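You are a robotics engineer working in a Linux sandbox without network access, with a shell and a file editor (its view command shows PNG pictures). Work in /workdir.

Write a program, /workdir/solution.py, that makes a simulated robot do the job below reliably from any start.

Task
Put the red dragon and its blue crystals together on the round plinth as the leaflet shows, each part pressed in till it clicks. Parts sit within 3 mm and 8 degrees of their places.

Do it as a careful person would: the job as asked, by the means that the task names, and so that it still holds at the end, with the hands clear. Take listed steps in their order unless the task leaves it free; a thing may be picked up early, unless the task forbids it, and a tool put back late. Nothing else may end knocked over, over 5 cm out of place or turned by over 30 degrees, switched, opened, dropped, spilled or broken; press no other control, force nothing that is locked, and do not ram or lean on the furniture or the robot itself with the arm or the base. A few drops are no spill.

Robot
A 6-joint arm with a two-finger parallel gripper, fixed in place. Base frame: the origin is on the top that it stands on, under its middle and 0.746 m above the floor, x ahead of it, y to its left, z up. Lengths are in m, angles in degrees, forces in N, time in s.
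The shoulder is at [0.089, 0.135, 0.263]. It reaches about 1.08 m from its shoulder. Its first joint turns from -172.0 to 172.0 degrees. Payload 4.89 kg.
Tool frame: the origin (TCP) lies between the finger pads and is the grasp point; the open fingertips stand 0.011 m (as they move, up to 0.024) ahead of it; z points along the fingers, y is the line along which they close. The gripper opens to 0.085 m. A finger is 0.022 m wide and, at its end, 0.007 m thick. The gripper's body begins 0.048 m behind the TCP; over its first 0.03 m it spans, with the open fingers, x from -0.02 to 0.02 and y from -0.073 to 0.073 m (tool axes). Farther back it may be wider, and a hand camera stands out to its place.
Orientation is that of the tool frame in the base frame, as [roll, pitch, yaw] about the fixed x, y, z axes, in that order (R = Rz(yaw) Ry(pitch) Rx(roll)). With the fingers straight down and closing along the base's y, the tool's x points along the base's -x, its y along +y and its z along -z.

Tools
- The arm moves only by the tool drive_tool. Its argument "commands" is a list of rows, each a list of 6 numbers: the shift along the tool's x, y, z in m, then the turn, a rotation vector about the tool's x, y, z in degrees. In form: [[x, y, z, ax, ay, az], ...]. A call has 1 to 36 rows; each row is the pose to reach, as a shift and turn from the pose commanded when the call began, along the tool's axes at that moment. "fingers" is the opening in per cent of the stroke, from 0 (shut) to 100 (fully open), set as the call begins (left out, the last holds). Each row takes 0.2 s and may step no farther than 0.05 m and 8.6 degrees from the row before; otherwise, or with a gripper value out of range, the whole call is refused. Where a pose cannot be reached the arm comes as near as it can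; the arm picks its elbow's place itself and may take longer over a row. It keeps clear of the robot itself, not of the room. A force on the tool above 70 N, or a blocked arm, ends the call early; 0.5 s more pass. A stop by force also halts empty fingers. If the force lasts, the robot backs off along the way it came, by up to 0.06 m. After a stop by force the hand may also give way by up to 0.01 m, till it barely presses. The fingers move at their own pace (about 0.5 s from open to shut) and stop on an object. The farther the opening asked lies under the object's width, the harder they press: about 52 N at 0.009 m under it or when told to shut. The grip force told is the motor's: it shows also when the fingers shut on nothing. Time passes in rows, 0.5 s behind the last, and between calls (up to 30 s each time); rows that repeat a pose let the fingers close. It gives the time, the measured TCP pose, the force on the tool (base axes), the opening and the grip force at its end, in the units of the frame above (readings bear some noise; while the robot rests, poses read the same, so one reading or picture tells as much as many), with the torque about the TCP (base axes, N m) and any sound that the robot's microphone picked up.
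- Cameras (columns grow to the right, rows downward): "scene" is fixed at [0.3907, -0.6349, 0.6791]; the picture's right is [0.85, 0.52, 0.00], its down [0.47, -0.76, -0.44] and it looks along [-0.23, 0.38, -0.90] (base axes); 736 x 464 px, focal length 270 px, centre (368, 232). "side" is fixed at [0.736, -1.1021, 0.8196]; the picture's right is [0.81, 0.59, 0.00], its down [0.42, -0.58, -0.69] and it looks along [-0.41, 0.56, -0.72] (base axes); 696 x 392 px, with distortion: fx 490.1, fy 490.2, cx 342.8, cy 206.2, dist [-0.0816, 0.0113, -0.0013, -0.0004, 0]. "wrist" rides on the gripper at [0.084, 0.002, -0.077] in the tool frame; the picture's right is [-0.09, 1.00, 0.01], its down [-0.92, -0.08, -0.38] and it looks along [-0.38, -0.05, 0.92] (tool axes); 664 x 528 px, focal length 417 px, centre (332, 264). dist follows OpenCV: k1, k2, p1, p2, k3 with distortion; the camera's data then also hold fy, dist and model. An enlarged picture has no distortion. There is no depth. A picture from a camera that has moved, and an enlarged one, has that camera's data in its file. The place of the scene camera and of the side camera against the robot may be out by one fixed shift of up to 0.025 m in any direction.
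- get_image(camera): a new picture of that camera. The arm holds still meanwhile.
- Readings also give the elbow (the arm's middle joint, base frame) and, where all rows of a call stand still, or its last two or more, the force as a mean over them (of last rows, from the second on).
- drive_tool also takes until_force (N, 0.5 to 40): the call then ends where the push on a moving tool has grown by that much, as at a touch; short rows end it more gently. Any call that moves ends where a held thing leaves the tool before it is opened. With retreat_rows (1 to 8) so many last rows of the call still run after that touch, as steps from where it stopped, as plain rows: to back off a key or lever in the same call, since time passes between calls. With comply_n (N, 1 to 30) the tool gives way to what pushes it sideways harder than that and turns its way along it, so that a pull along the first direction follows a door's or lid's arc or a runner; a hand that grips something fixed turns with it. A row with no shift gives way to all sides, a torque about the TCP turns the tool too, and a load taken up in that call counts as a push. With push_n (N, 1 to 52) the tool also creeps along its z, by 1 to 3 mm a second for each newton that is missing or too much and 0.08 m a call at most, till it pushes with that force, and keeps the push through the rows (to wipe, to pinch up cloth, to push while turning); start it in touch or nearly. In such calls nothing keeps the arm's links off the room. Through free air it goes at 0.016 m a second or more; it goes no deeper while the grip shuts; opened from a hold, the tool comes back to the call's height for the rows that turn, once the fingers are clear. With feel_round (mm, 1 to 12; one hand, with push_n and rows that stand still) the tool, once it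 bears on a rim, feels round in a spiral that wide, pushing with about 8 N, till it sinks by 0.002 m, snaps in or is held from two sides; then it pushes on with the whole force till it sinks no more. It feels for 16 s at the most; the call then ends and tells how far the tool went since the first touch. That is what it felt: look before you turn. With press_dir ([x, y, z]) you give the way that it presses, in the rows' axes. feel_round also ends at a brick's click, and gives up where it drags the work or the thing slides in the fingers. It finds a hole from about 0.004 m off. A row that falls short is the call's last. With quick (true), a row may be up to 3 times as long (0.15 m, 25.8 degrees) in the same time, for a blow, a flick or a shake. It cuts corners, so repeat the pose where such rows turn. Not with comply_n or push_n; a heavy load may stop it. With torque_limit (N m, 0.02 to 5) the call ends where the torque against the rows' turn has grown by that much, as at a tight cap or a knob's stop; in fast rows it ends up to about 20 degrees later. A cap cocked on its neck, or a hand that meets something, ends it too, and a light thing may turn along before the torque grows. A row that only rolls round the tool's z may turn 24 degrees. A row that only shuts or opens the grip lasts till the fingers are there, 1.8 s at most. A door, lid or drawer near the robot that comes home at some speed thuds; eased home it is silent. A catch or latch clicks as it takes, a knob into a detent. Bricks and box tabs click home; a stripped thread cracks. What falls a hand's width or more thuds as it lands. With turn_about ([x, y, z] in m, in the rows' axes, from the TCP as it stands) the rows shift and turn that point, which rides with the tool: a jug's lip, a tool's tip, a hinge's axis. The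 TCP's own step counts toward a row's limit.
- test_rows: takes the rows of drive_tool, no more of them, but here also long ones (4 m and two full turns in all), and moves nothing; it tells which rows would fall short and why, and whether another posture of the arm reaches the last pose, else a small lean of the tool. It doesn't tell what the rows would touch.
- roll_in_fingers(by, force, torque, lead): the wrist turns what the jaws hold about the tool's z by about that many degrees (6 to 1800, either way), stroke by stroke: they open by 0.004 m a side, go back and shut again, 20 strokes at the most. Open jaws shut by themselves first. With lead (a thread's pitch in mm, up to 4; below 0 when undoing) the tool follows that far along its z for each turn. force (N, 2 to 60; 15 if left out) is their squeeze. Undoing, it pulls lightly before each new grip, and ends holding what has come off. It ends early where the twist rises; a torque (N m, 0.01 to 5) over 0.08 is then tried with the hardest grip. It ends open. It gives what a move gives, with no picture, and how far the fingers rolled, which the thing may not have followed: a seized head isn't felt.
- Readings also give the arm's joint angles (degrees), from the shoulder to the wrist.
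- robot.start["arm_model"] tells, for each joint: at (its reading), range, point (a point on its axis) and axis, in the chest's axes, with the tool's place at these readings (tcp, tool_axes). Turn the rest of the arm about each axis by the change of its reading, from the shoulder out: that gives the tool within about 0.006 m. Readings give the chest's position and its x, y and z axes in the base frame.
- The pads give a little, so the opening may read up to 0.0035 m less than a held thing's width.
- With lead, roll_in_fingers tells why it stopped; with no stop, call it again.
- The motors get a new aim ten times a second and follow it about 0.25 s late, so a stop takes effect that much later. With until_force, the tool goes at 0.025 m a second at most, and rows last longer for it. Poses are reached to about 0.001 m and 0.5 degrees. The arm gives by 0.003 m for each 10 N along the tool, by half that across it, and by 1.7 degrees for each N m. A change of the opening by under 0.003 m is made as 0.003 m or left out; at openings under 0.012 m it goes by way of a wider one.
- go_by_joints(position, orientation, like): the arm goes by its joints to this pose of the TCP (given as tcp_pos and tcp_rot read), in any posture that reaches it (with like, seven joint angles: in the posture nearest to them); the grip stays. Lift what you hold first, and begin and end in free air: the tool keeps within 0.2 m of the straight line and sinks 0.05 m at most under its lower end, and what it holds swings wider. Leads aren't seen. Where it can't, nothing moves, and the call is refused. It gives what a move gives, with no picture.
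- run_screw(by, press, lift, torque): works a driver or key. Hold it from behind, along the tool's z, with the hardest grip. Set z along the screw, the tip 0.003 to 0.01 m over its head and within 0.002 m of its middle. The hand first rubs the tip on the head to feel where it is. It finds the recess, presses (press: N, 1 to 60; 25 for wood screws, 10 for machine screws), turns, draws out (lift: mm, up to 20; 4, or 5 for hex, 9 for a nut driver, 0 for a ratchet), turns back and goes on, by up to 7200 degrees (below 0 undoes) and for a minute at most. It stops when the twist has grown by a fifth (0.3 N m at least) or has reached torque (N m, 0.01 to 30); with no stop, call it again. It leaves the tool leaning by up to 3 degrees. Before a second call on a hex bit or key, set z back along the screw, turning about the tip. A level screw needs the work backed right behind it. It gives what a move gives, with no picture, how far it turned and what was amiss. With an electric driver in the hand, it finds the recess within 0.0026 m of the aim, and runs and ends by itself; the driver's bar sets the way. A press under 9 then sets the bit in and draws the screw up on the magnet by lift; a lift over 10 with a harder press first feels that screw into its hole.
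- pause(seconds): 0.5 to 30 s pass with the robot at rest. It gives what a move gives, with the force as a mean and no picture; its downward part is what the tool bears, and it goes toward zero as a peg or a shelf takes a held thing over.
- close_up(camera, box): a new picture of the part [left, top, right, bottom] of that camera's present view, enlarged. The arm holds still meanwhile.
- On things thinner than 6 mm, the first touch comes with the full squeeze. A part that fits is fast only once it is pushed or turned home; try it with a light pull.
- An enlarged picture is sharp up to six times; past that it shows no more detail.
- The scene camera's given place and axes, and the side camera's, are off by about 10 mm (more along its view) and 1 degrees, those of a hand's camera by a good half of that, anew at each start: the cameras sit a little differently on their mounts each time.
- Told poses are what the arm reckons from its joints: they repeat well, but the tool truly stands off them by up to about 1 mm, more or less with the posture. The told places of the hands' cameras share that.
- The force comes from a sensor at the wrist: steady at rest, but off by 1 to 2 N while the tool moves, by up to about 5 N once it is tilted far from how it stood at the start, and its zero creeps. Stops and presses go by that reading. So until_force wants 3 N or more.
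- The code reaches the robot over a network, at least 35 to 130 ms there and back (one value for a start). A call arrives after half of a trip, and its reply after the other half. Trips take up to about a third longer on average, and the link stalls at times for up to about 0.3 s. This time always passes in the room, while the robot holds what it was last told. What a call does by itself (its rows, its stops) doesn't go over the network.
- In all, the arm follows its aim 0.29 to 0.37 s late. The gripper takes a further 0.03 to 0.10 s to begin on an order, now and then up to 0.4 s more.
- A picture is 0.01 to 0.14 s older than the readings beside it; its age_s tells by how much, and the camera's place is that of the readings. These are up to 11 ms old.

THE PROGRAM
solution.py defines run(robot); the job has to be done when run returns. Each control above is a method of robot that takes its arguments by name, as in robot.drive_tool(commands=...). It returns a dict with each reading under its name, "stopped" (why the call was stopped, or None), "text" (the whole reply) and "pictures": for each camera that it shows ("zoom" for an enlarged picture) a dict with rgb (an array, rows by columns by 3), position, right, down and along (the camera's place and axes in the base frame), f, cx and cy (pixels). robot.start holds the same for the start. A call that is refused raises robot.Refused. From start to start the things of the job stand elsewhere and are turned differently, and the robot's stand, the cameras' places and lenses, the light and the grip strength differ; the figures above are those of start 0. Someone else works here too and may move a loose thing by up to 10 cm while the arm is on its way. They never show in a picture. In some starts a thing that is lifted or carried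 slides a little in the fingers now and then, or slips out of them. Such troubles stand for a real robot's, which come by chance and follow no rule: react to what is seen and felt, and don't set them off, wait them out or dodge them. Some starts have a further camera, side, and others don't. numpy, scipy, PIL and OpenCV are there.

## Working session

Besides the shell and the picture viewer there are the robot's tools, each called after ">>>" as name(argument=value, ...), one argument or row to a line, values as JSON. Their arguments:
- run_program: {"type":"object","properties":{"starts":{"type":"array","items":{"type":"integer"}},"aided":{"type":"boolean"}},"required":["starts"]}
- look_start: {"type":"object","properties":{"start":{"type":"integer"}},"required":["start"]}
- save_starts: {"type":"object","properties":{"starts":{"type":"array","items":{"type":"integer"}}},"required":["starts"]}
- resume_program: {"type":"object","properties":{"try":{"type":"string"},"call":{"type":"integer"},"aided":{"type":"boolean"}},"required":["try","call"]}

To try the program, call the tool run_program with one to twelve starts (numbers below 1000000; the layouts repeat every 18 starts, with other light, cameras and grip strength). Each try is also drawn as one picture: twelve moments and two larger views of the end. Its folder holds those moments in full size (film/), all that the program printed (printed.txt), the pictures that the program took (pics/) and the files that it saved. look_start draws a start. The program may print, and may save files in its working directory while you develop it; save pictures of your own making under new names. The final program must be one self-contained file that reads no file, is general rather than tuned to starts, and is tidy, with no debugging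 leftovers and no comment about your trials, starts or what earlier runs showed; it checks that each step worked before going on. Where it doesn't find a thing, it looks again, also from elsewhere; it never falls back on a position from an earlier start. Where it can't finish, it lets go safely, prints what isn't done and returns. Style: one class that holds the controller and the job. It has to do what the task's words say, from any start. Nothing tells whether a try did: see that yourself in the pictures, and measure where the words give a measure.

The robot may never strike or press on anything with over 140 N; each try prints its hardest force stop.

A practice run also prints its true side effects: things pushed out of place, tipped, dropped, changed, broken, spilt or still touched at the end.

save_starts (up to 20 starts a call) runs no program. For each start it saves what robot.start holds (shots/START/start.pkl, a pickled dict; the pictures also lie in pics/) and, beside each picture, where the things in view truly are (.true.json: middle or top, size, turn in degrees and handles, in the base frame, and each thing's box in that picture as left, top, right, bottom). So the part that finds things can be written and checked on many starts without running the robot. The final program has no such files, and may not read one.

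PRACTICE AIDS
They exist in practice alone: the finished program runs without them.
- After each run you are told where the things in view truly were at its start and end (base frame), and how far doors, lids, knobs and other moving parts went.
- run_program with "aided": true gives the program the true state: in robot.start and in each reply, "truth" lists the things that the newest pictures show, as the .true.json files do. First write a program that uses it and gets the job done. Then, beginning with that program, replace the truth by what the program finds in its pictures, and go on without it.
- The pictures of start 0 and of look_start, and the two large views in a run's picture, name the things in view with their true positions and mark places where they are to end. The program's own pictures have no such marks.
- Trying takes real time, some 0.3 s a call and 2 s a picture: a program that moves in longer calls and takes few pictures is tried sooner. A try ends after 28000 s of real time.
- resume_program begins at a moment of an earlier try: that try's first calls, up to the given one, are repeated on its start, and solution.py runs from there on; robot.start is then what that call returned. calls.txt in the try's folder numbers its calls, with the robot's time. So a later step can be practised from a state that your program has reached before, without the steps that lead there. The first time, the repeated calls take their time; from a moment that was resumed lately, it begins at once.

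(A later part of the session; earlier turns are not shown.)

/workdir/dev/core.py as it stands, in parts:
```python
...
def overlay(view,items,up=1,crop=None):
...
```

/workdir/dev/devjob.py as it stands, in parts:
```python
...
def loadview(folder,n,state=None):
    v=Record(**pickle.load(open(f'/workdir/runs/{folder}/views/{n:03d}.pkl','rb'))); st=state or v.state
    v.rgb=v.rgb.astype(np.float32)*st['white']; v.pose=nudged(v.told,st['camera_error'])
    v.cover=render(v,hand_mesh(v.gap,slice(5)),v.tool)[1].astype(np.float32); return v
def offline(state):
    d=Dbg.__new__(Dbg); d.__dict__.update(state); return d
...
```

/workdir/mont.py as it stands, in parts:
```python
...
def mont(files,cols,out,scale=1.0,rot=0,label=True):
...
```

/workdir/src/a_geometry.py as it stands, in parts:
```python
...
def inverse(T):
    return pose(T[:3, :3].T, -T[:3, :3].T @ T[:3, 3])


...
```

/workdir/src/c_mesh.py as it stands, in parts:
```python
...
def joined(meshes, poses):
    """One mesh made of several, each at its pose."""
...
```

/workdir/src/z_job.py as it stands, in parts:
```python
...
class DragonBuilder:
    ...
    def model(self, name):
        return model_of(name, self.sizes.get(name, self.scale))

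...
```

```bash
cd /workdir && grep -v '   press' runs/018_start6/log.txt | grep -v stopped | cut -c1-170; cat dev/data.py; ls runs/018_start6 runs/018_start6/film; du -sh runs; df -h /workdir | tail -1
```

```text
[6s c1 p1] plinth spot [0.564 0.158 0.015] [0.556 0.17  0.015] 0.399
[23s c1 p5] leaflet 0.846 [ 0.626 -0.223 -0.   ] 1.014
[47s c7 p13] plinth 8 0.878 [ 0.552  0.163 -0.001] 1.034 0.026 [-3.381  1.576  2.343 -0.163 -0.448  0.126]
[47s c7 p13] leaflet 0.789 [ 0.621 -0.22  -0.   ] 1.012
[60s c9 p15]   try body 0.813 [ 0.78  -0.032  0.032] 1353 0.054 0.092
[72s c10 p17]   try tail 0.851 [0.804 0.179 0.023] 217 0.048 0.062
[81s c12 p19]   try right wing 0.377 0.269 [0.369 0.074 0.07 ] (np.float64(0.023140276748777916), np.float64(1.6354508343525873))
[81s c12 p19]   try left wing 0.838 0.868 [0.369 0.074 0.07 ] (np.float64(0.025456939145631474), np.float64(2.7405923188877135))
[91s c13 p21]   try right wing 0.81 0.922 [0.792 0.051 0.066] (np.float64(0.026511268832925226), np.float64(3.0749580395299185))
[101s c15 p23]   try head 0.822 [ 0.435 -0.002  0.019] 156 0.035 0.074
[112s c16 p25]   try neck 0.909 [0.346 0.267 0.013] 99 0.03 0.038
[120s c17 p27]   try crystal 0.887 [0.405 0.319 0.018] 92 0.028 0.05
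[120s c17 p27] === checkpoint crystal call 85
[124s c18 p28] plinth check 0.935
[130s c18 p30] locate crystal 0.957 [0.001 0.147] up [-1.    -0.002  0.01 ]
[130s c19 p30] plan crystal 6.658 ['plinth'] 4
[134s c19 p30] grasp ((0, 0, 15), (0, 1, 0), 21) z [ 0.966  0.    -0.26 ] tilt 14.201
[134s c19 p31] pregrasp 0.889 [-0.159 -0.103 -0.1  ]
[138s c19 p31] gripped 22.0 21.711 [ 0.5 -0.3  0.8]
[140s c19 p32] in hand 0.917 [ 0.1 -0.8 -0.8] [0.1 0.3 0.5] sd [0.4 0.3 0.6 0.4 0.5 0.6] gap 22.0
[147s c20 p32] carried to plinth 2.463 up [0. 0. 1.] tilt 75.3
[147s c20 p33] in hand 0.939 [0.1 0.  0. ] [ 0.1 -0.3  0.1] sd [0.4 0.3 0.6 0.3 0.5 0.6] gap 22.0
[147s c20 p33] aim 0.895 [ 0.224 -0.11  -0.149] 0.019
[155s c20 p33] lowered 0 0.981
[171s c21 p35] locate crystal 0.977 [0.    0.313] up [0.001 0.001 1.   ]
[171s c21 p35] SEATED crystal [-0.2  0.  -0.4] [ 0.1 -0.  89.8]
[171s c21 p35] === checkpoint body call 127
[184s c21 p38] locate body 0.809 [0.    0.148] up [ 0.988 -0.006 -0.154]
[184s c22 p38] plan body 10.308 ['table', 'plinth'] 9
[192s c22 p38] grasp ((16, -2.1, 67), (0, 1, 0), 16) z [-0.966  0.    -0.258] tilt 23.403
[192s c22 p39] pregrasp 0.82 [ 0.384 -0.05   0.031]
[197s c22 p39] gripped 14.4 16.542 [1.3 2.2 2.2]
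[199s c22 p40] in hand 0.812 [-0.6  0.8 -2.4] [ 0.7 -0.1 -0.4] sd [0.3 0.3 0.4 0.3 0.2 0.3] gap 14.4
[207s c23 p40] carried to table 6.284 up [0. 0. 1.] tilt 74.605
[207s c23 p41] in hand 0.833 [-0.   0.1  0.1] [ 0.1 -0.1 -0.2] sd [0.2 0.3 0.3 0.2 0.2 0.2] gap 14.4
[215s c23 p41] lowered 0 0.083
[222s c23 p42] plinth check 0.836
[228s c24 p44] locate body 0.772 [0.    0.352] up [-0.002  0.001  1.   ]
[228s c24 p44] plan body 0.292 ['plinth'] 1
[231s c24 p44] grasp ((0, -2.1, 63), (1, 0, 0), 46.5) z [ 0.     0.259 -0.966] tilt 14.9
[231s c24 p45] pregrasp 0.884 [ 0.257 -0.086 -0.005]
[235s c24 p45] gripped 44.4 48.074 [0.7 0.2 0.2]
[237s c24 p46] in hand 0.849 [-0.3  0.4  0.1] [0.1 0.  0.1] sd [0.3 0.3 0.2 0.2 0.2 0.2] gap 44.4
[245s c25 p46] carried to plinth 0.097 up [0. 0. 1.] tilt 15.301
[245s c26 p47] in hand 0.808 [ 0.5 -0.5 -0.2] [-0.1  0.  -0.1] sd [0.3 0.3 0.2 0.3 0.2 0.2] gap 44.4
[245s c26 p47] aim 0.97 [ 0.187 -0.13   0.031] 0.029
[256s c26 p47] lowered 0 0.661
[274s c26 p49] locate body 0.781 [0.  0.2] up [0.    0.002 1.   ]
[274s c26 p49] SEATED body [ 0.5  0.5 -0. ] [ 0.1 -0.  -0.4]
[274s c26 p49] === checkpoint tail call 209
[279s c26 p50] plinth check 0.835
[286s c27 p52] locate tail 0.847 [0.    0.159] up [-0.8    0.464  0.381]
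[286s c29 p52] plan tail 5.626 ['plinth'] 1
[293s c29 p52] grasp (array([ 0.75, 15.  , 21.65]), array([-0.7654,  0.2001, -0.6116]), 16.4) z [ 0.386 -0.618 -0.685] tilt 31.058
[293s c29 p53] pregrasp 0.859 [-0.3    0.033  0.372]
[297s c29 p53] gripped 19.2 16.955 [0.8 1.3 2.4]
[299s c29 p54] in hand 0.807 [ 0.6 -0.7  0.6] [-1.7 -1.7  1.3] sd [0.3 0.3 0.3 0.4 0.4 0.5] gap 19.2
[304s c30 p54] carried to plinth 4.546 up [0. 0. 1.] tilt 44.114
[304s c30 p55] in hand 0.759 [-0.1 -0.3 -0. ] [-0.1  0.1  0.2] sd [0.3 0.3 0.3 0.4 0.4 0.6] gap 19.2
[304s c30 p55] aim 0.648 [-0.281  0.351 -0.26 ] -0.047
[318s c30 p55] lowered 0 1.207
[325s c30 p56] plinth check 0.889
[332s c31 p58] locate tail 0.681 [0.001 1.348] up [0.015 0.004 1.   ]
[336s c31 p58] grasp (array([0. , 0.5, 7. ]), array([-0.9397,  0.3403, -0.034 ]), 20.5) z [ 0.119  0.232 -0.965] tilt 15.664
[336s c32 p59] pregrasp 0.76 [-0.05   0.026 -0.074]
[340s c32 p59] gripped 21.2 21.194 [ 2.  -1.   2.2]
[365s c33 p61] locate tail 0.643 [0.001 0.826] up [0.013 0.004 1.   ]
[365s c33 p61] SEATED tail [1.6 0.3 0.7] [ 0.2 -0.8  0.7]
[365s c33 p61] === checkpoint right wing call 285
[371s c33 p62] plinth check 0.765
[378s c34 p64] locate right wing 0.855 [0.    0.156] up [ 0.042 -0.014  0.999]
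[378s c35 p64] plan right wing 0.283 ['plinth'] 1
[385s c35 p64] grasp ((-4.5, 0.8, 39), (0, 1, 0), 12.3) z [-0.001  0.    -1.   ] tilt 2.341
[385s c35 p65] pregrasp 0.876 [ 0.146 -0.047  0.088]
[389s c35 p65] gripped 14.0 12.716 [0.2 1.5 1.7]
[391s c35 p66] in hand 0.752 [-0.2  0.1  0.3] [-0.8 -0.   0.3] sd [0.7 1.2 1.  0.3 0.6 1.5] gap 14.0
[395s c35 p66] carried to plinth 0.116 up [0. 0. 1.] tilt 1.0
[395s c35 p67] in hand 0.688 [ 0.1 -0.1 -0.2] [ 0.1  0.1 -0.4] sd [0.7 1.2 1.  0.3 0.6 1.6] gap 14.0
[395s c35 p67] aim 0.652 [-0.622  0.068  0.055] 0.077
[404s c35 p67] lowered 0 0.593
[425s c37 p69] locate right wing 0.604 [0.002 1.89 ] up [ 0.018 -0.008  1.   ]
[425s c37 p69] SEATED right wing [ 1.6 -0.7  0.7] [-0.5 -1.  -1.2]
[425s c37 p69] === checkpoint left wing call 333
[429s c37 p70] plinth check 0.746
[438s c37 p72] locate left wing 0.843 [0.    0.078] up [-0.039 -0.012  0.999]
[438s c38 p72] plan left wing 2.048 ['plinth'] 1
[444s c39 p72] grasp ((4.5, 0.8, 39), (0, 1, 0), 12.3) z [ 0.258  0.    -0.966] tilt 12.914
[444s c39 p73] pregrasp 0.875 [ 0.08  -0.131  0.306]
[448s c39 p73] gripped 14.0 12.716 [0.5 1.5 1.2]
[450s c39 p74] in hand 0.787 [-1.1 -0.1  0.6] [-1.   0.2 -0. ] sd [0.5 0.3 0.6 0.2 0.6 0.1] gap 14.0
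[453s c39 p74] carried to plinth 0.133 up [0. 0. 1.] tilt 14.856
[453s c39 p75] in hand 0.797 [ 1.7  0.2 -0.3] [ 0.2 -1.1  0. ] sd [0.5 0.3 0.5 0.2 0.5 0.1] gap 14.0
[453s c39 p75] aim 0.625 [-0.384 -0.294  0.088] 0.162
[467s c39 p75] lowered 0 0.691
[481s c39 p77] locate left wing 0.787 [0.001 0.568] up [-0.008 -0.008  1.   ]
[481s c39 p77] SEATED left wing [ 0.6  0.2 -0.9] [-0.5  0.5 -0.2]
[481s c39 p77] === checkpoint neck call 382
[490s c40 p80] locate neck 0.92 [0.    1.016] up [ 0.002 -0.957 -0.289]
[490s c41 p80] plan neck 9.296 ['table', 'plinth'] 4
[494s c41 p80] grasp ((0, -8.3, 38), (1, 0, 0), 19.5) z [-0.     0.966  0.259] tilt 1.825
[494s c41 p81] pregrasp 0.949 [ 0.023 -0.042  0.285]
[498s c41 p81] gripped 21.6 20.16 [-1.7  0.1  7.5]
[500s c41 p82] in hand 0.915 [-0.4 -0.3  0.3] [-0.2 -0.2 -0.1] sd [0.3 0.3 0.3 0.3 0.3 0.9] gap 21.6
[500s c42 p82] no route [ 20.839  19.221 139.988 157.924  88.87   48.023] [-16.649  31.784 117.477 147.74   90.587 -16.262]
[500s c44 p82] no route [ 20.839  19.221 139.988 157.924  88.87   48.023] [-15.917  38.846 102.641 140.005  89.321  29.453]
[500s c45 p82] no route [ 20.839  19.221 139.988 157.924  88.87   48.023] [-20.009  30.27  121.135 150.73   88.516  70.361]
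[500s c46 p82] no route [ 20.839  19.221 139.988 157.924  88.87   48.023] [-17.021  37.618 105.587 142.609  88.483  73.351]
[513s c47 p82] carried to table 7.909 up [ 0.    -0.957 -0.289] tilt 1.552
[513s c47 p83] in hand 0.906 [ 0.2  0.1 -0.1] [-0.  -0.  -0.1] sd [0.3 0.3 0.3 0.3 0.3 0.9] gap 21.6
[523s c47 p83] lowered 0 -1.535
[529s c47 p84] plinth check 0.812
[535s c48 p86] locate neck 0.935 [0.    0.356] up [ 0.003 -0.957 -0.29 ]
[535s c48 p86] plan neck 3.21 ['plinth'] 1
[542s c48 p86] grasp ((0, -8.3, 38), (1, 0, 0), 19.5) z [ 0.     0.866 -0.5  ] tilt 46.602
[542s c48 p87] pregrasp 0.962 [-0.063  0.137 -0.114]
[546s c48 p87] gripped 20.4 20.16 [ 0.9 -0.9 -0.4]
[548s c49 p88] in hand 0.924 [ 0.5 -0.3 -0.2] [-0.3  0.5 -0. ] sd [0.3 0.3 0.3 0.6 0.3 0.9] gap 20.4
[555s c49 p88] carried to plinth 1.319 up [0. 0. 1.] tilt 59.4
[555s c49 p89] in hand 0.886 [-0.1 -0.3  0.6] [-0.   0.  -0.3] sd [0.3 0.3 0.3 0.6 0.3 1. ] gap 20.4
[555s c49 p89] aim 0.698 [-0.548 -0.348 -0.602] -0.109
[563s c49 p89] lowered 0 1.445
[585s c49 p91] locate neck 0.756 [0.    0.252] up [-0.002  0.001  1.   ]
[585s c49 p91] SEATED neck [ 0.4  0.2 -0.6] [0.  0.1 0.5]
[585s c49 p91] === checkpoint head call 462
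[589s c50 p92] gone head
[589s c50 p92] plinth check 0.705
[602s c51 p96]   try head 0.571 [ 0.433 -0.007  0.013] 66 0.026 0.032
[611s c52 p98] locate head 0.929 [0.001 2.837] up [ 0.972  0.175 -0.158]
[611s c55 p98] plan head 10.373 ['right rack', 'plinth'] 5
[619s c55 p98] grasp (array([ 9.45, 12.  , 28.85]), array([ 0.1712,  0.6618, -0.7299]), 5.2) z [-0.815 -0.322 -0.483] tilt 39.609
[619s c55 p99] pregrasp 0.903 [ 0.039 -0.157  0.037]
[623s c55 p99] gripped 6.8 5.376 [ 0.3 -0.5  2.1]
[625s c55 p100] in hand 0.913 [-4.1  3.3 -0. ] [ 8.7 12.4 10. ] sd [0.4 0.3 0.3 0.3 0.5 0.6] gap 6.8
[625s c57 p100] no route [-28.954  29.874 115.575 106.36   84.909  44.43 ] [ -7.481  58.249  63.295  93.219  43.485 -55.162]
[625s c59 p100] no route [-28.954  29.874 115.575 106.36   84.909  44.43 ] [  45.309   32.964  114.913  115.783  134.352 -156.657]
[625s c60 p100] no route [-28.954  29.874 115.575 106.36   84.909  44.43 ] [  37.492   27.966  129.395  132.452  138.094 -166.592]
[635s c60 p100] carried to table 13.61 up [0.943 0.191 0.271] tilt 23.116
[635s c60 p101] in hand 0.881 [-0.1  0.1  0. ] [-0.   0.8  0.4] sd [0.4 0.3 0.3 0.3 0.5 0.7] gap 6.8
[641s c60 p101] lowered 0 -1.158
[647s c61 p102] plinth check 0.588
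[653s c61 p104] locate head 0.905 [0.    0.305] up [0.943 0.189 0.272]
[653s c63 p104] plan head 8.942 ['plinth'] 1
[657s c63 p104] grasp (array([ 9.45, 12.  , 28.85]), array([ 0.7551,  0.3527, -0.5527]), 5.2) z [-0.593  0.009 -0.805] tilt 38.939
[657s c63 p105] pregrasp 0.904 [0.151 0.136 0.151]
[661s c63 p105] gripped 7.2 5.376 [ 0.4 -0.5  0. ]
[663s c63 p106] in hand 0.902 [ 2.1  0.8 -1.8] [ 0.3 -2.9 -1.6] sd [0.4 0.3 0.4 0.4 0.4 0.5] gap 7.2
[663s c64 p106] no route [-17.877  52.742  68.091  81.779  87.604  91.047] [ 18.818  13.829 132.179 176.885 115.434 105.119]
[673s c65 p106] carried to right rack 4.694 up [0. 0. 1.] tilt 39.103
[673s c65 p107] in hand 0.89 [ 0.3 -0.   0.5] [-0.1 -0.7 -0.1] sd [0.4 0.3 0.4 0.4 0.4 0.5] gap 7.2
[673s c65 p107] aim 0.822 [0.27  0.381 0.116] -0.002
[685s c65 p107] lowered 0 1.354
[691s c65 p108] gone head
[706s c66 p112]   try head 0.811 [0.754 0.24  0.042] 54 0.022 0.062
[716s c66 p114] locate head 0.904 [0.    0.302] up [-0.002  0.014  1.   ]
[716s c68 p114] plan head 0.35 ['plinth'] 1
[723s c68 p114] grasp ((0, -3.5, 14), (1, 0, 0), 25) z [ 0.  0. -1.] tilt 0.447
[723s c68 p115] pregrasp 0.897 [ 0.183 -0.133  0.084]
[727s c68 p115] gripped 24.8 25.846 [0.  1.5 1.7]
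[728s c68 p116] in hand 0.878 [-0.   0.1  0.2] [-0.1 -0.4  0. ] sd [0.3 0.4 0.4 0.8 0.9 0.3] gap 24.8
[735s c69 p116] carried to plinth 0.128 up [0. 0. 1.] tilt 0.2
[735s c69 p117] in hand 0.748 [ 0.4 -0.3  0. ] [-0.4 -0.8 -0.7] sd [0.3 0.5 0.5 1.  0.9 0.4] gap 24.8
[735s c69 p117] aim 0.732 [-0.397  0.079 -0.24 ] -0.334
[747s c69 p117] lowered 0 7.445
[756s c69 p117] lowered 1 7.968
[765s c69 p117] lowered 2 7.935
[775s c69 p117] lowered 3 7.679
[784s c69 p117] lowered 4 10.445
[791s c69 p117] lowered 5 10.45
[803s c69 p117] lowered 6 7.157
[825s c69 p119] locate head 0.827 [0.001 3.365] up [-0.015  0.053  0.998]
[825s c69 p119] SEATED head [ 0.6 -0.2  0.1] [3.  0.9 0.5]
The dragon and its crystals are mounted; every part clicked home.
from spec import *
import functools
S6=[1, 2, 3, 5, 6, 7, 8, 9, 11, 12, 15, 16]; S7=[4,10,13,14,17,18]; STARTS=S7+S6
def folder(s): return f'/workdir/runs/{"006" if s in S6 else "007" if s in S7 else "005"}_start{s}'
@functools.lru_cache(2)
def pics(s): return pickle.load(open(folder(s)+'/pics.pkl','rb'))
def tru(s): return pickle.load(open(folder(s or 18)+'/truth.pkl','rb'))
def db(): return pickle.load(open('/workdir/dev/db.pkl','rb')) if os.path.exists('/workdir/dev/db.pkl') else {}
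def savedb(new):
    D=db(); D.update(new); pickle.dump(D,open('/workdir/dev/db.pkl','wb'))
def getviews(s,tags,D=None):
    D=D or db(); fix,sc,wb=D.get((s,'cal'),(np.zeros(6),1,np.ones(3)))
    V=[mkview(p,nudged(np.eye(4),fix)) for p in pics(s) if p['tag'] in tags]
    for v in V: v.rgb*=wb.astype(np.float32)
    return V
runs/018_start6:
calls.txt
film
film.png
log.txt
pics
printed.txt
solution.py
state_body.pkl
state_crystal.pkl
state_head.pkl
state_left_wing.pkl
state_neck.pkl
state_right_wing.pkl
state_tail.pkl
views

runs/018_start6/film:
00_0s.png
01_34s.png
02_64s.png
03_105s.png
04_151s.png
05_215s.png
06_266s.png
07_365s.png
08_508s.png
09_660s.png
10_734s.png
11_825s.png
1.8G	runs
/dev/vda        252G  3.3G   78G   5% /
```

View /workdir/start0/pics/000_scene.png

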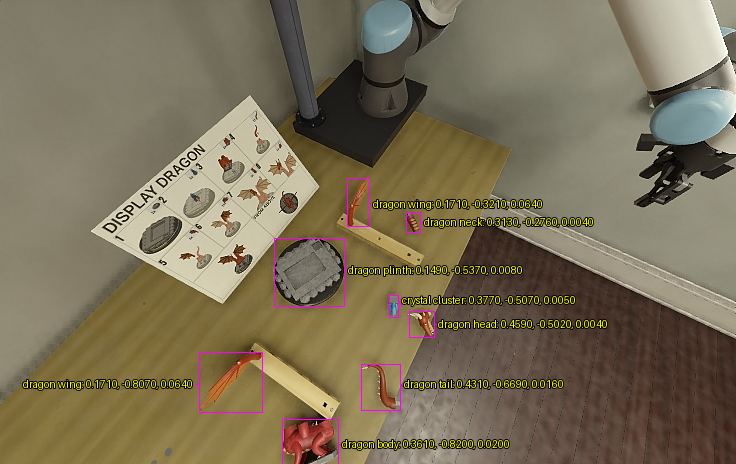

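```bash
cd /workdir && sed -n '/aim 0.732/,$p' runs/018_start6/log.txt | grep -v stopped | sed 's/ c69 p117//; s/  */ /g' | cut -c1-120; echo; sed -n '/aim 0.97 /,/SEATED body/p' runs/018_start6/log.txt | grep -v stopped | sed 's/  */ /g' | cut -c1-120
```

```text
[735s] aim 0.732 [-0.397 0.079 -0.24 ] -0.334
[739s] press [ 0.247 -0.155 9.85 ] [-0.5 -0.1 0. ] [-0.14 -0.02 0. ]
[740s] press [ 0.29 -0.246 9.55 ] [-0.6 0.6 1.8] [-0.18 -0.01 0. ]
[741s] press [ 0.247 -0.155 8.75 ] [-1.2 0.5 3.9] [-0.2 -0.01 0. ]
[742s] press [ 0.456 -0.173 8.345] [1.4 1.1 5.9] [-0.16 -0.03 0.01]
[742s] press [ 0.28 -0.337 8.05 ] [-0.7 0.5 7. ] [-0.22 0.07 0. ]
[743s] press [ 0.099 -0.423 7.45 ] [-2. -0.1 9. ] [-0.17 0.06 0. ]
[744s] press [ 0.318 -0.348 7.445] [1.1 0.8 7.7] [-0.13 -0.04 0.01]
[747s] lowered 0 7.445
[749s] press [ 0.378 -0.447 9.173] [-0.6 0.4 1.4] [-0.21 -0.06 0.01]
[750s] press [ 0.502 -0.336 9.163] [2.4 1.4 2.7] [-0.19 -0.12 0.02]
[751s] press [ 0.426 -0.314 8.373] [-0.7 0.3 6.3] [-0.19 -0.03 0. ]
[752s] press [ 0.426 -0.314 8.373] [-0.5 0.4 6.7] [-0.19 -0.02 0. ]
[753s] press [ 0.335 -0.356 8.073] [-1.1 0.2 7.8] [-0.2 0.03 0. ]
[754s] press [ 0.411 -0.326 7.968] [2.2 0.5 8. ] [-0.11 0.04 0.01]
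[756s] lowered 1 7.968
[758s] press [-0.312 1.301 10.135] [0.4 0.5 1.2] [-0.18 0.03 0. ]
[759s] press [-0.407 0.982 9.83 ] [0.5 0.9 3.1] [-0.14 0.01 0. ]
[760s] press [0.122 0.158 9.725] [-0.5 3.2 5.6] [-0.03 0.02 -0.02]
[760s] press [0.132 0.249 8.624] [-0.7 3.3 5.8] [-0.04 0.11 -0.01]
[761s] press [0.297 0.126 8.435] [-0.4 0.8 5.9] [-0.1 0.05 -0.01]
[762s] press [ 0.303 -0.059 8.129] [-1.1 2.7 7.8] [-0.1 0.12 -0.02]
[763s] press [ 0.335 -0.188 7.935] [-1.1 0.1 9. ] [-0.08 0.08 -0.02]
[765s] lowered 2 7.935
[767s] press [-0.807 -1.449 9.973] [-1. 0.6 1. ] [-0.21 -0.08 -0.01]
[768s] press [-0.34 -1.224 9.878] [-3.2 -0.3 5.8] [-0.17 0.21 -0.02]
[769s] press [-0.07 -0.74 8.978] [-2.7 -0.3 5.5] [-0.18 0.15 -0.02]
[770s] press [ 0.197 -0.835 8.578] [-1.9 -0.6 5.3] [-0.13 0.08 -0.01]
[771s] press [ 0.191 -0.703 7.879] [-2.1 -0.1 7.7] [-0.19 0.06 -0.01]
[772s] press [ 0.234 -0.793 7.879] [-1.9 -0.2 7.3] [-0.17 0.09 -0.02]
[773s] press [ 0.234 -0.793 7.879] [-1.9 0. 7.2] [-0.2 0.08 -0.01]
[774s] press [ 0.234 -0.793 7.679] [-2.2 -0.5 8.5] [-0.14 0.08 -0.02]
[775s] lowered 3 7.679
[778s] press [ 1.698 1.108 10.45 ] [ 0.5 -0.2 0.5] [-0.13 0.08 -0.01]
[778s] press [ 1.608 1.065 10.45 ] [ 0.5 -0.3 2.8] [-0.14 0.13 0. ]
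[779s] press [ 1.559 0.985 10.455] [-1.2 -0.6 7.7] [-0.16 0.15 -0.01]
[780s] press [ 1.559 0.985 10.455] [-1.3 -0.5 7.5] [-0.16 0.12 -0.01]
[781s] press [ 1.778 1.059 10.45 ] [1.4 0.3 6.7] [-0.14 0.09 0. ]
[782s] press [ 1.726 1.005 10.445] [1.3 0.6 9.1] [-0.19 0.08 0. ]
[784s] lowered 4 10.445
[786s] press [-2.12 0.446 10.535] [ 0.2 -0.2 1. ] [-0.17 0. 0. ]
[787s] press [-2.211 0.404 10.535] [-0.2 -0.2 3. ] [-0.19 0.03 0. ]
[788s] press [-2.228 0.399 10.555] [-1.8 -0.5 7.5] [-0.2 0.06 0. ]
[788s] press [-2.329 0.266 10.555] [-1.9 -0.9 7.7] [-0.14 0.04 0. ]
[789s] press [-2.291 0.255 10.45 ] [-0.9 -0.2 9.7] [-0.18 -0.03 0. ]
[791s] lowered 5 10.45
[794s] press [ 1.431 -2.061 9.764] [ 0.2 -0.5 1.3] [-0.06 0.05 -0.01]
[795s] press [ 0.717 -1.547 9.77 ] [ 0.1 -2.5 3.4] [-0.2 -0.04 0. ]
[796s] press [ 0.546 -1.185 8.37 ] [-0.3 -1.5 5.2] [-0.22 0.03 -0.01]
[796s] press [ 0.566 -1.305 8.274] [ 0.2 -3.7 5.3] [-0.3 -0.03 0.02]
[797s] press [ 0.573 -1.187 7.963] [ 1.1 -0.5 7.3] [-0.2 -0.06 0.01]
[798s] press [ 0.574 -1.24 7.957] [ 1.3 -0.3 7.2] [-0.22 -0.02 0.01]
[799s] press [ 0.316 -1.303 7.267] [-1.4 -0.6 8.7] [-0.25 0.06 0. ]
[800s] press [ 0.403 -1.235 7.256] [ 0.7 -0.1 7.6] [-0.17 -0.04 0.01]
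[801s] press [ 0.35 -1.236 7.157] [0.4 0.1 9.9] [-0.18 -0.05 0.01]
[803s] lowered 6 7.157
[803s] press [ 0.408 -1.314 7.862] [ 0.1 -0.2 3.1] [-0.15 -0.01 0.01]
[803s] press [ 0.317 -1.357 7.862] [-0.9 -0.2 6.1] [-0.17 0.01 0. ]
[804s] press [ 0.494 -1.192 7.456] [1.2 0.3 9.3] [-0.12 0.01 0. ]
[805s] press [ 0.408 -1.314 6.662] [-1.6 -0.2 11.8] [-0.18 0.08 -0.01]
[806s] press [ 0.356 -1.368 5.156] [ 0. 0.1 11.3] [-0.13 -0.01 0. ]
[807s] press [ 0.345 -1.459 4.857] [ 0.1 0.2 14.1] [-0.14 0.05 0. ]
[808s] press [ 0.303 -1.369 4.557] [-0.6 0.2 16.3] [-0.16 0.06 0. ]
[809s] press [ 0.303 -1.369 4.257] [-1.1 0.3 18.6] [-0.21 0.11 0. ]
[810s] press [ 0.43 -1.587 3.963] [-1.9 0.5 20.9] [-0.24 0.13 -0.01]
[811s] press [ 0.382 -1.72 3.563] [-3.4 0.1 24.2] [-0.24 0.11 -0.03]
[812s] press [ 0.206 -1.582 3.363] [-3.6 -0.5 25.9] [-0.18 0.14 -0.02]
[812s] press [ 0.071 -1.561 -0.153] [-0.7 0.7 23. ] [-0.11 0.03 0. ]
[825s c69 p119] locate head 0.827 [0.001 3.365] up [-0.015 0.053 0.998]
[825s c69 p119] SEATED head [ 0.6 -0.2 0.1] [3. 0.9 0.5]
The dragon and its crystals are mounted; every part clicked home.

[245s c26 p47] aim 0.97 [ 0.187 -0.13 0.031] 0.029
[250s c26 p47] press [0.086 0.084 0.954] [ 0.6 -0.4 1.5] [-0.15 0.06 -0.01]
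[250s c26 p47] press [-0.004 0.171 0.961] [-0.2 -0.5 4.4] [-0.17 0.07 0. ]
[251s c26 p47] press [-0.143 -0.004 0.861] [-0.4 -0.7 7.1] [-0.16 0.13 -0.01]
[252s c26 p47] press [-0.234 -0.046 0.861] [ 0.4 -0.7 6.9] [-0.16 0.16 -0.03]
[253s c26 p47] press [-0.785 -0.299 0.661] [-1.1 -0.5 9.5] [-0.21 0.16 0.03]
[254s c26 p47] press [-0.833 -0.432 0.661] [-1.1 -0.8 9.6] [-0.13 0.15 0.02]
[256s c26 p47] lowered 0 0.661
[256s c26 p47] press [-0.459 -0.169 0.754] [ 0.4 -0.4 2.2] [-0.16 0.04 0. ]
[257s c26 p47] press [-0.415 -0.13 0.761] [ 0.2 -0.8 4.6] [-0.12 0.11 -0.01]
[258s c26 p47] press [-0.786 -0.157 0.654] [-1.7 0.9 9.8] [-0.13 0.15 0.06]
[258s c26 p47] press [-0.919 -0.156 0.654] [-0.2 -0.4 11.7] [-0.17 0.11 0.01]
[259s c26 p47] press [-0.967 -0.16 0.561] [-1.5 -0.6 17. ] [-0.18 0.12 0.03]
[260s c26 p47] press [-0.846 -0.255 0.569] [-2. -0.6 19.7] [-0.22 0.21 0.04]
[261s c26 p47] press [-0.338 0.041 -0.232] [-3.2 -3.1 20.8] [ 0.33 0.37 -0.1 ]
[274s c26 p49] locate body 0.781 [0. 0.2] up [0. 0.002 1. ]
[274s c26 p49] SEATED body [ 0.5 0.5 -0. ] [ 0.1 -0. -0.4]
```

```bash
cd /workdir && tac runs/018_start5/log.txt | sed '/carried to plinth/q' | tac | grep -v stopped | sed 's/ c[0-9]* p[0-9]*//; s/  */ /g' | cut -c1-120; tail -22 runs/018_start5/printed.txt; tail -3 runs/018_start5/calls.txt
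```

```text
[955s] carried to plinth 0.237 up [0. 0. 1.] tilt 1.3
[955s] in hand 0.767 [-0.1 0.5 -0.2] [-0. -0.5 -0.1] sd [0.3 0.6 0.6 1. 1. 0.4] gap 21.7
[955s] aim 0.703 [-0.158 0.468 -0.013] -0.195
[959s] press [-0.14 -0.466 8.917] [0. 0.9 1.4] [0.02 0.06 0.01]
[960s] press [ 0.187 -0.005 8.931] [-0.5 2. 2.7] [0.06 0.05 0.01]
[960s] press [0.272 0.505 7.103] [-0.1 1.6 5. ] [0.09 0.15 0.01]
[962s] press [0.222 0.334 6.81 ] [-1.6 2.2 6.1] [0.1 0.2 0.01]
[962s] press [0.22 0.454 6.696] [0.1 0.7 6.1] [0.1 0.1 0. ]
[964s] press [0.578 0.411 6.296] [0.7 1.3 7.6] [0.03 0.11 0.01]
[964s] press [0.578 0.411 6.196] [1. 1.3 8.4] [0.07 0.14 0.01]
[965s] press [0.578 0.411 6.196] [1. 1.5 8.3] [0.02 0.16 0.01]
[968s] lowered 0 6.196
[971s] press [0.353 0.857 7.496] [-0.5 0.1 1.3] [-0.03 0.08 0.01]
[972s] press [0.309 0.723 7.596] [-0.2 0.6 2.7] [0. 0.12 0.02]
[973s] press [0.399 0.544 6.896] [-0.7 1.4 5.7] [0.02 0.06 0. ]
[974s] press [0.391 0.665 6.583] [1.7 0.4 6.4] [0.03 0.05 0.02]
[975s] press [0.13 0.633 6.096] [-0.2 1.7 7. ] [0.02 0.1 0.01]
[976s] press [0.167 0.664 5.983] [2.1 1.5 9. ] [0. 0.09 0.02]
[977s] press [0.167 0.664 5.883] [2. 1.5 8.8] [-0.01 0.05 0.01]
[979s] lowered 1 5.883
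[979s] press [0.354 0.634 5.996] [-0.6 0.4 2.8] [-0.02 0.12 0.01]
[980s] press [0.265 0.589 5.996] [-0.3 1.4 5.1] [0. 0.13 0.01]
[981s] press [0.383 0.711 5.983] [ 0.6 -1. 6.5] [-0.06 0.08 0.02]
[982s] press [0.444 0.455 4.696] [-0.1 2. 9.4] [0.07 0.16 0.02]
[983s] press [0.474 0.532 4.583] [ 0.5 0.5 11. ] [-0.03 0.11 0.03]
[984s] press [0.474 0.532 4.183] [ 0.5 0.6 13.4] [0.01 0.12 0. ]
[985s] press [0.384 0.487 3.983] [ 0.5 1.2 15.9] [0.04 0.12 0. ]
[986s] press [0.295 0.442 3.083] [ 0.2 2.1 19.4] [0.1 0.11 0. ]
[987s] press [ 0.43 0.673 -0.21 ] [ 0.4 0.2 13. ] [0.07 0.08 0.01]
[1000s] locate head 0.877 [0.001 0.383] up [-0.011 -0.002 1. ]
[1000s] SEATED head [0.4 0.3 0.7] [-0.1 0.6 -0.1]
The dragon and its crystals are mounted; every part clicked home.
[1000s c65 p126] SEATED head [0.4 0.3 0.7] [-0.1  0.6 -0.1]
The dragon and its crystals are mounted; every part clicked home.

773 999.3 s drive_tool
774 1000.3 s drive_tool
775 1000.4 s close_up
```

```bash
cd /workdir/dev && cat > t15.py <<'E'
from devjob import *
f=sys.argv[1]; ims=[]
for n in map(int,sys.argv[3:]):
    v=loadview(f,n); ims.append(v.rgb.clip(0,255).astype(np.uint8))
mont(ims,min(len(ims),3 if len(ims)!=4 else 2),'/workdir/v/a.png',float(sys.argv[2]))
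E
python3 t15.py 018_start6 1 90 91 117 119
```

```text
(no output)
```

View /workdir/v/a.png

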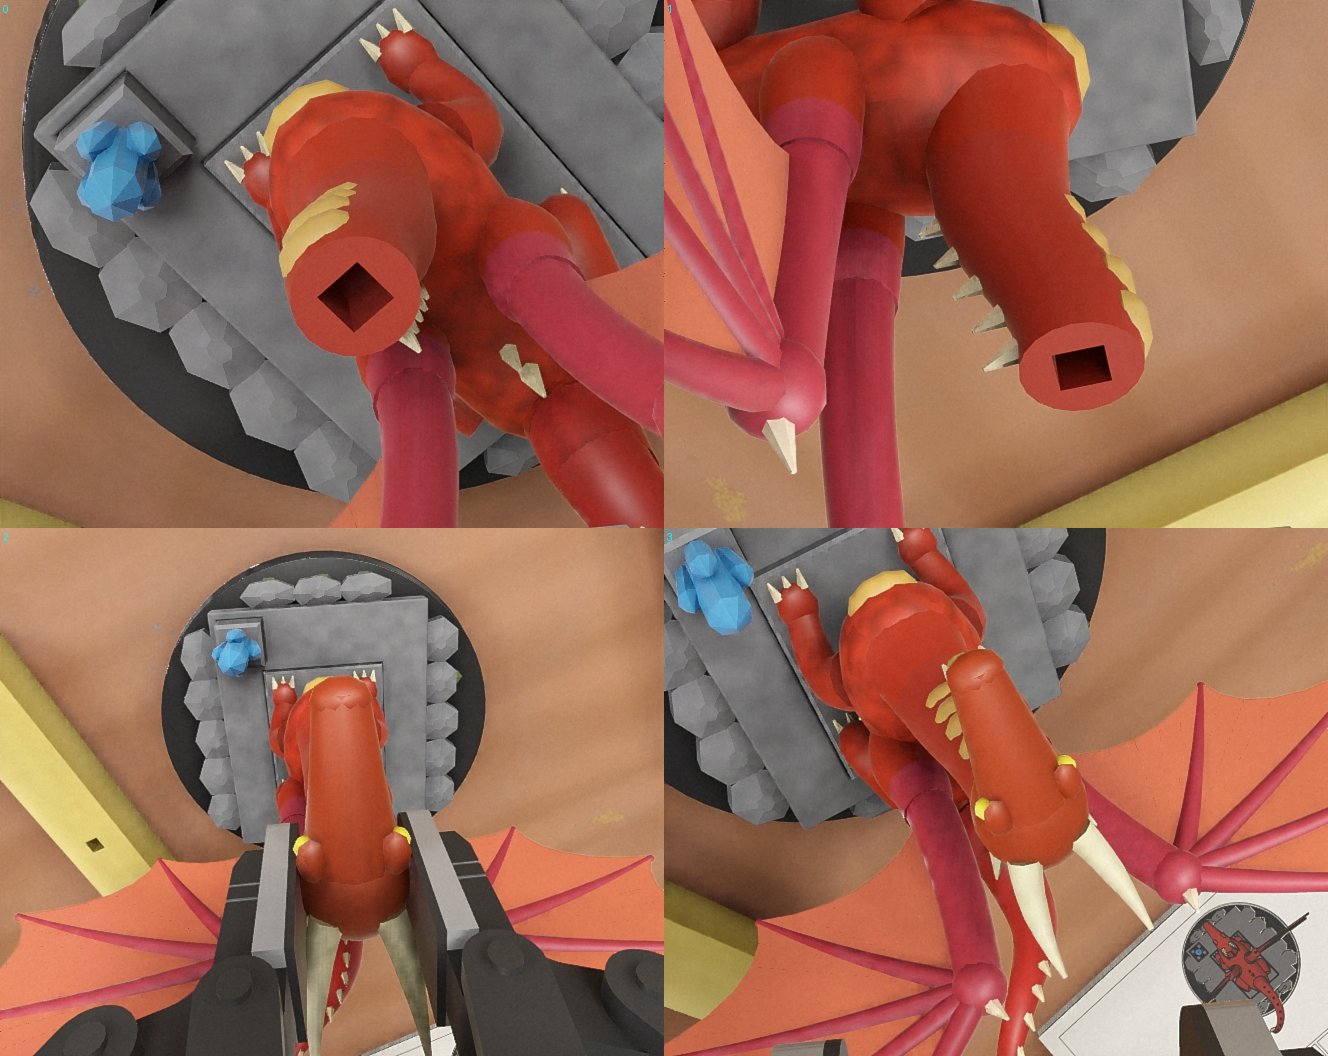

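```bash
cd /workdir && sed -n '/checkpoint right wing/,/checkpoint head/p' runs/018_start5/log.txt | grep -v -e stopped -e '   press' | sed 's/  */ /g' | cut -c1-130 | grep -e 'in hand' -e carried -e aim -e lowered -e SEATED -e 'grasp (' 
```

```text
[419s c42 p63] grasp ((-4.5, 0.8, 39), (0, 1, 0), 12.3) z [-0.26 0. -0.966] tilt 12.614
[426s c43 p65] in hand 0.548 [-0.2 0.4 0.2] [-0.7 0.2 0.8] sd [0.8 1.2 1. 0.4 0.8 1.8] gap 12.4
[430s c43 p65] carried to plinth 0.28 up [0. 0. 1.] tilt 14.905
[430s c43 p66] in hand 0.686 [ 0.6 -0.4 0.2] [-0.2 -0.3 -0.6] sd [0.9 1.2 1. 0.4 0.8 1.7] gap 12.1
[430s c43 p66] aim 0.723 [0.028 0.299 0.138] 0.147
[444s c43 p66] lowered 0 1.161
[465s c43 p68] SEATED right wing [0.3 0.2 0.1] [-0.6 -0.6 -0.6]
[482s c44 p71] grasp ((4.5, 0.8, 39), (0, 1, 0), 12.3) z [ 0.258 0. -0.966] tilt 12.819
[488s c45 p73] in hand 0.907 [0.2 0.2 0.4] [-0.7 -0.4 -0.1] sd [0.4 0.3 0.4 0.1 0.4 0.1] gap 12.4
[492s c45 p73] carried to plinth 0.426 up [0. 0. 1.] tilt 14.627
[492s c45 p74] in hand 0.892 [ 0. 0.2 -0.1] [ 0.1 -0.2 0.1] sd [0.4 0.3 0.5 0.1 0.4 0.1] gap 12.4
[492s c45 p74] aim 0.642 [-0.152 0.528 0.045] 0.146
[500s c45 p74] lowered 0 8.644
[507s c45 p74] lowered 1 8.326
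[515s c45 p74] lowered 2 8.626
[528s c45 p74] lowered 3 1.031
[550s c46 p76] SEATED left wing [0.7 0.1 1.1] [-0.5 0.9 -0.2]
[568s c48 p79] grasp ((0, -8.3, 38), (0, 1, 0), 19.5) z [-0.867 0. -0.499] tilt 32.802
[574s c48 p81] in hand 0.95 [-0.1 -1.3 -1.5] [-0. -0.2 -0.4] sd [0.3 0.3 0.3 0.3 0.9 1.5] gap 14.3
[581s c48 p81] carried to left rack 5.894 up [0. 0. 1.] tilt 60.1
[581s c49 p82] in hand 0.949 [0. 0.7 0. ] [-0.1 0. 0. ] sd [0.3 0.3 0.3 0.3 0.9 1.5] gap 14.3
[581s c49 p82] aim 1.0 [0.028 0.22 0.516] -0.075
[589s c49 p82] lowered 0 9.577
[598s c49 p82] lowered 1 9.455
[604s c49 p82] lowered 2 9.984
[611s c49 p82] lowered 3 10.609
[619s c49 p82] lowered 4 9.649
[624s c49 p82] lowered 5 10.709
[631s c49 p82] lowered 6 10.57
[638s c49 p82] lowered 7 10.629
[643s c49 p82] lowered 8 10.49
[658s c49 p82] lowered 0 0.271
[680s c50 p85] grasp ((0, -4.6, 23), (0, 1, 0.3), 20.3) z [-0.867 0.143 -0.478] tilt 35.13
[686s c51 p87] in hand 0.927 [-0.1 1.9 0.4] [ 0.5 -1.1 3.5] sd [0.3 0.3 0.5 0.3 0.3 0.8] gap 19.5
[692s c51 p87] carried to left rack 6.048 up [0. 0. 1.] tilt 62.927
[692s c51 p88] in hand 0.876 [-0. 0.2 0. ] [-0.1 0.1 0.3] sd [0.3 0.4 0.5 0.3 0.3 0.9] gap 19.5
[692s c51 p88] aim 0.973 [-0.658 0.653 0.056] -0.103
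[706s c51 p88] lowered 0 1.532
[747s c54 p97] grasp ((0, -8.3, 38), (1, 0, 0), 19.5) z [ 0. 0.259 -0.966] tilt 14.901
[753s c54 p99] in hand 0.947 [-0.2 0.2 0.2] [-0.1 -0.4 -0. ] sd [0.3 0.3 0.5 0.3 0.3 0.6] gap 18.3
[758s c54 p99] carried to plinth 0.174 up [0. 0. 1.] tilt 15.42
[758s c54 p100] in hand 0.923 [-0.1 0.1 -0.2] [ 0.1 -0. 0.2] sd [0.3 0.3 0.5 0.3 0.3 0.6] gap 18.3
[758s c54 p100] aim 0.62 [-0.529 0.692 0.283] -0.288
[769s c55 p100] lowered 0 1.095
[794s c55 p102] SEATED neck [0.8 0.5 0.4] [ 0. -0.3 0. ]
```

```bash
cd /workdir/dev && cat > t15.py <<'E'
from devjob import *
# usage: folder scale n n ...   (n negative: no overlay)
f=sys.argv[1]; ims=[]
for n in map(int,sys.argv[3:]):
    v=loadview(f,abs(n)); d=offline(v.state)
    things={k:T for k,T in d.poses.items() if k!='stand'}
    if d.held: things[d.held.name]=v.tool@inverse(d.held.grip)
    if n>0 and things: ims.append(overlay(v,[(joined([d.model(k).mesh for k in things],list(things.values())),np.eye(4))]))
    else: ims.append(v.rgb.clip(0,255).astype(np.uint8))
mont(ims,min(len(ims),3 if len(ims)!=4 else 2),'/workdir/v/a.png',float(sys.argv[2]))
E
python3 t15.py 018_start5 1 66 74 82 88; cd ..;  sed -n '/aim 0.642/,/lowered 3/p; /aim 1.0 /,/lowered 2/p' runs/018_start5/log.txt | grep -v -e stopped | sed 's/ c[0-9]* p[0-9]*//; s/  */ /g'
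```

```text
[492s] aim 0.642 [-0.152 0.528 0.045] 0.146
[496s] press [ 0.076 -0.206 8.644] [0.5 0.3 0.6] [-0.03 0.13 0.02]
[497s] press [ 0.076 -0.206 8.644] [0.4 0.9 3. ] [0. 0.09 0.02]
[498s] press [-0.014 -0.25 8.644] [0.8 2.3 8.4] [0.07 0.15 0.02]
[499s] press [-0.014 -0.25 8.644] [0.6 2.5 8.5] [0.01 0.12 0.01]
[500s] lowered 0 8.644
[503s] press [0.125 0.738 8.531] [-0.1 0.6 1. ] [-0.01 0.02 0. ]
[504s] press [0.037 0.696 8.531] [-0.2 1.2 3.7] [0.04 0.03 0. ]
[505s] press [0.206 0.582 8.327] [2. 1.8 8.1] [ 0.03 -0.14 -0.01]
[506s] press [0.205 0.504 8.326] [2.1 1.9 8.2] [ 0.01 -0.11 -0.01]
[507s] lowered 1 8.326
[509s] press [-0.728 -0.467 9.131] [0.1 0.1 0.5] [0.09 0.05 0.02]
[510s] press [-0.727 -0.465 9.131] [-0.3 0.6 3. ] [0.11 0. 0. ]
[511s] press [-0.297 -0.556 8.626] [0.1 2.3 7.7] [ 0.18 -0.01 -0.01]
[512s] press [-0.297 -0.556 8.626] [0.3 2.3 7.6] [ 0.17 0. -0.01]
[513s] press [-0.297 -0.556 8.626] [0.4 2.3 7.7] [0.17 0.03 0.01]
[515s] lowered 2 8.626
[518s] press [ 0.773 -0.322 7.837] [-0.8 -2.4 -0.3] [-0.13 0.14 0.01]
[519s] press [ 1.158 -0.327 7.131] [ 0.3 -1.1 1. ] [-0.02 0.09 0.03]
[520s] press [ 0.891 -0.013 5.831] [ 0.5 -0.5 1.3] [-0.05 0.14 0.03]
[521s] press [ 1.024 -0.282 4.131] [ 0.2 -0.2 0.4] [0. 0.04 0.03]
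[522s] press [ 0.934 -0.326 3.031] [ 0.5 -0.3 0.2] [0.03 0.07 0.04]
[522s] press [ 0.8 -0.213 2.031] [-0.5 0.7 2.9] [-0.03 -0.02 0.04]
[524s] press [ 1.015 -0.178 1.628] [-2.4 3.2 6.1] [-0.04 -0.05 0.04]
[524s] press [ 1.024 -0.133 1.531] [-1.4 -0.2 5.4] [-0.03 -0.07 0.02]
[525s] press [1.024 0.012 1.031] [-1.4 0.4 7.9] [-0.03 -0.09 0.03]
[526s] press [ 1.068 -0.077 1.031] [-1.5 0.3 7.6] [-0.03 -0.06 0.03]
[527s] press [0.801 0.091 1.031] [-0.4 3.2 11.4] [-0.02 -0.06 0.02]
[528s] lowered 3 1.031
[581s] aim 1.0 [0.028 0.22 0.516] -0.075
[584s] press [-0.446 -0.23 9.675] [-0.3 0.8 0.9] [-0.1 0.46 0.08]
[585s] press [-0.471 -0.253 9.775] [-0.2 0.9 3.7] [-0.06 0.53 0.04]
[586s] press [-0.495 -0.241 9.63 ] [-0.5 1.6 10.5] [0.02 0.71 0.03]
[587s] press [-0.57 -0.175 9.615] [0.9 0.5 7.2] [-0.05 0.64 0.03]
[588s] press [-0.666 -0.144 9.577] [-0.3 1.4 9.8] [0.02 0.83 0.02]
[589s] lowered 0 9.577
[592s] press [-0.665 0.439 9.556] [-0.3 0. 0.4] [-0.09 0.53 0.02]
[593s] press [-0.633 0.445 9.543] [-0.1 -0.2 3.5] [-0.07 0.65 0.03]
[594s] press [-0.641 0.335 9.502] [-0.5 0.9 10.6] [0.02 0.82 0.02]
[595s] press [-0.801 0.371 9.496] [ 0.9 -0.7 7.6] [-0.03 0.64 0. ]
[596s] press [-0.77 0.302 9.449] [-0.6 0.7 7.5] [-0.02 0.71 0.02]
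[597s] press [-0.601 0.513 9.455] [-0.9 1.1 11. ] [0.02 0.8 0.01]
[598s] lowered 1 9.455
[600s] press [-0.065 -1.152 10.222] [ 0.4 0.2 -0.3] [-0.03 0.54 -0.05]
[601s] press [ 0.069 -1.248 10.269] [0.1 0. 3.1] [-0.01 0.62 -0.05]
[602s] press [ 0.084 -1.061 10.077] [0. 1.5 9.1] [0.03 0.81 0. ]
[603s] press [ 0.092 -0.886 9.984] [-0.1 1.6 9.3] [ 0.06 0.78 -0.03]
[604s] lowered 2 9.984
```

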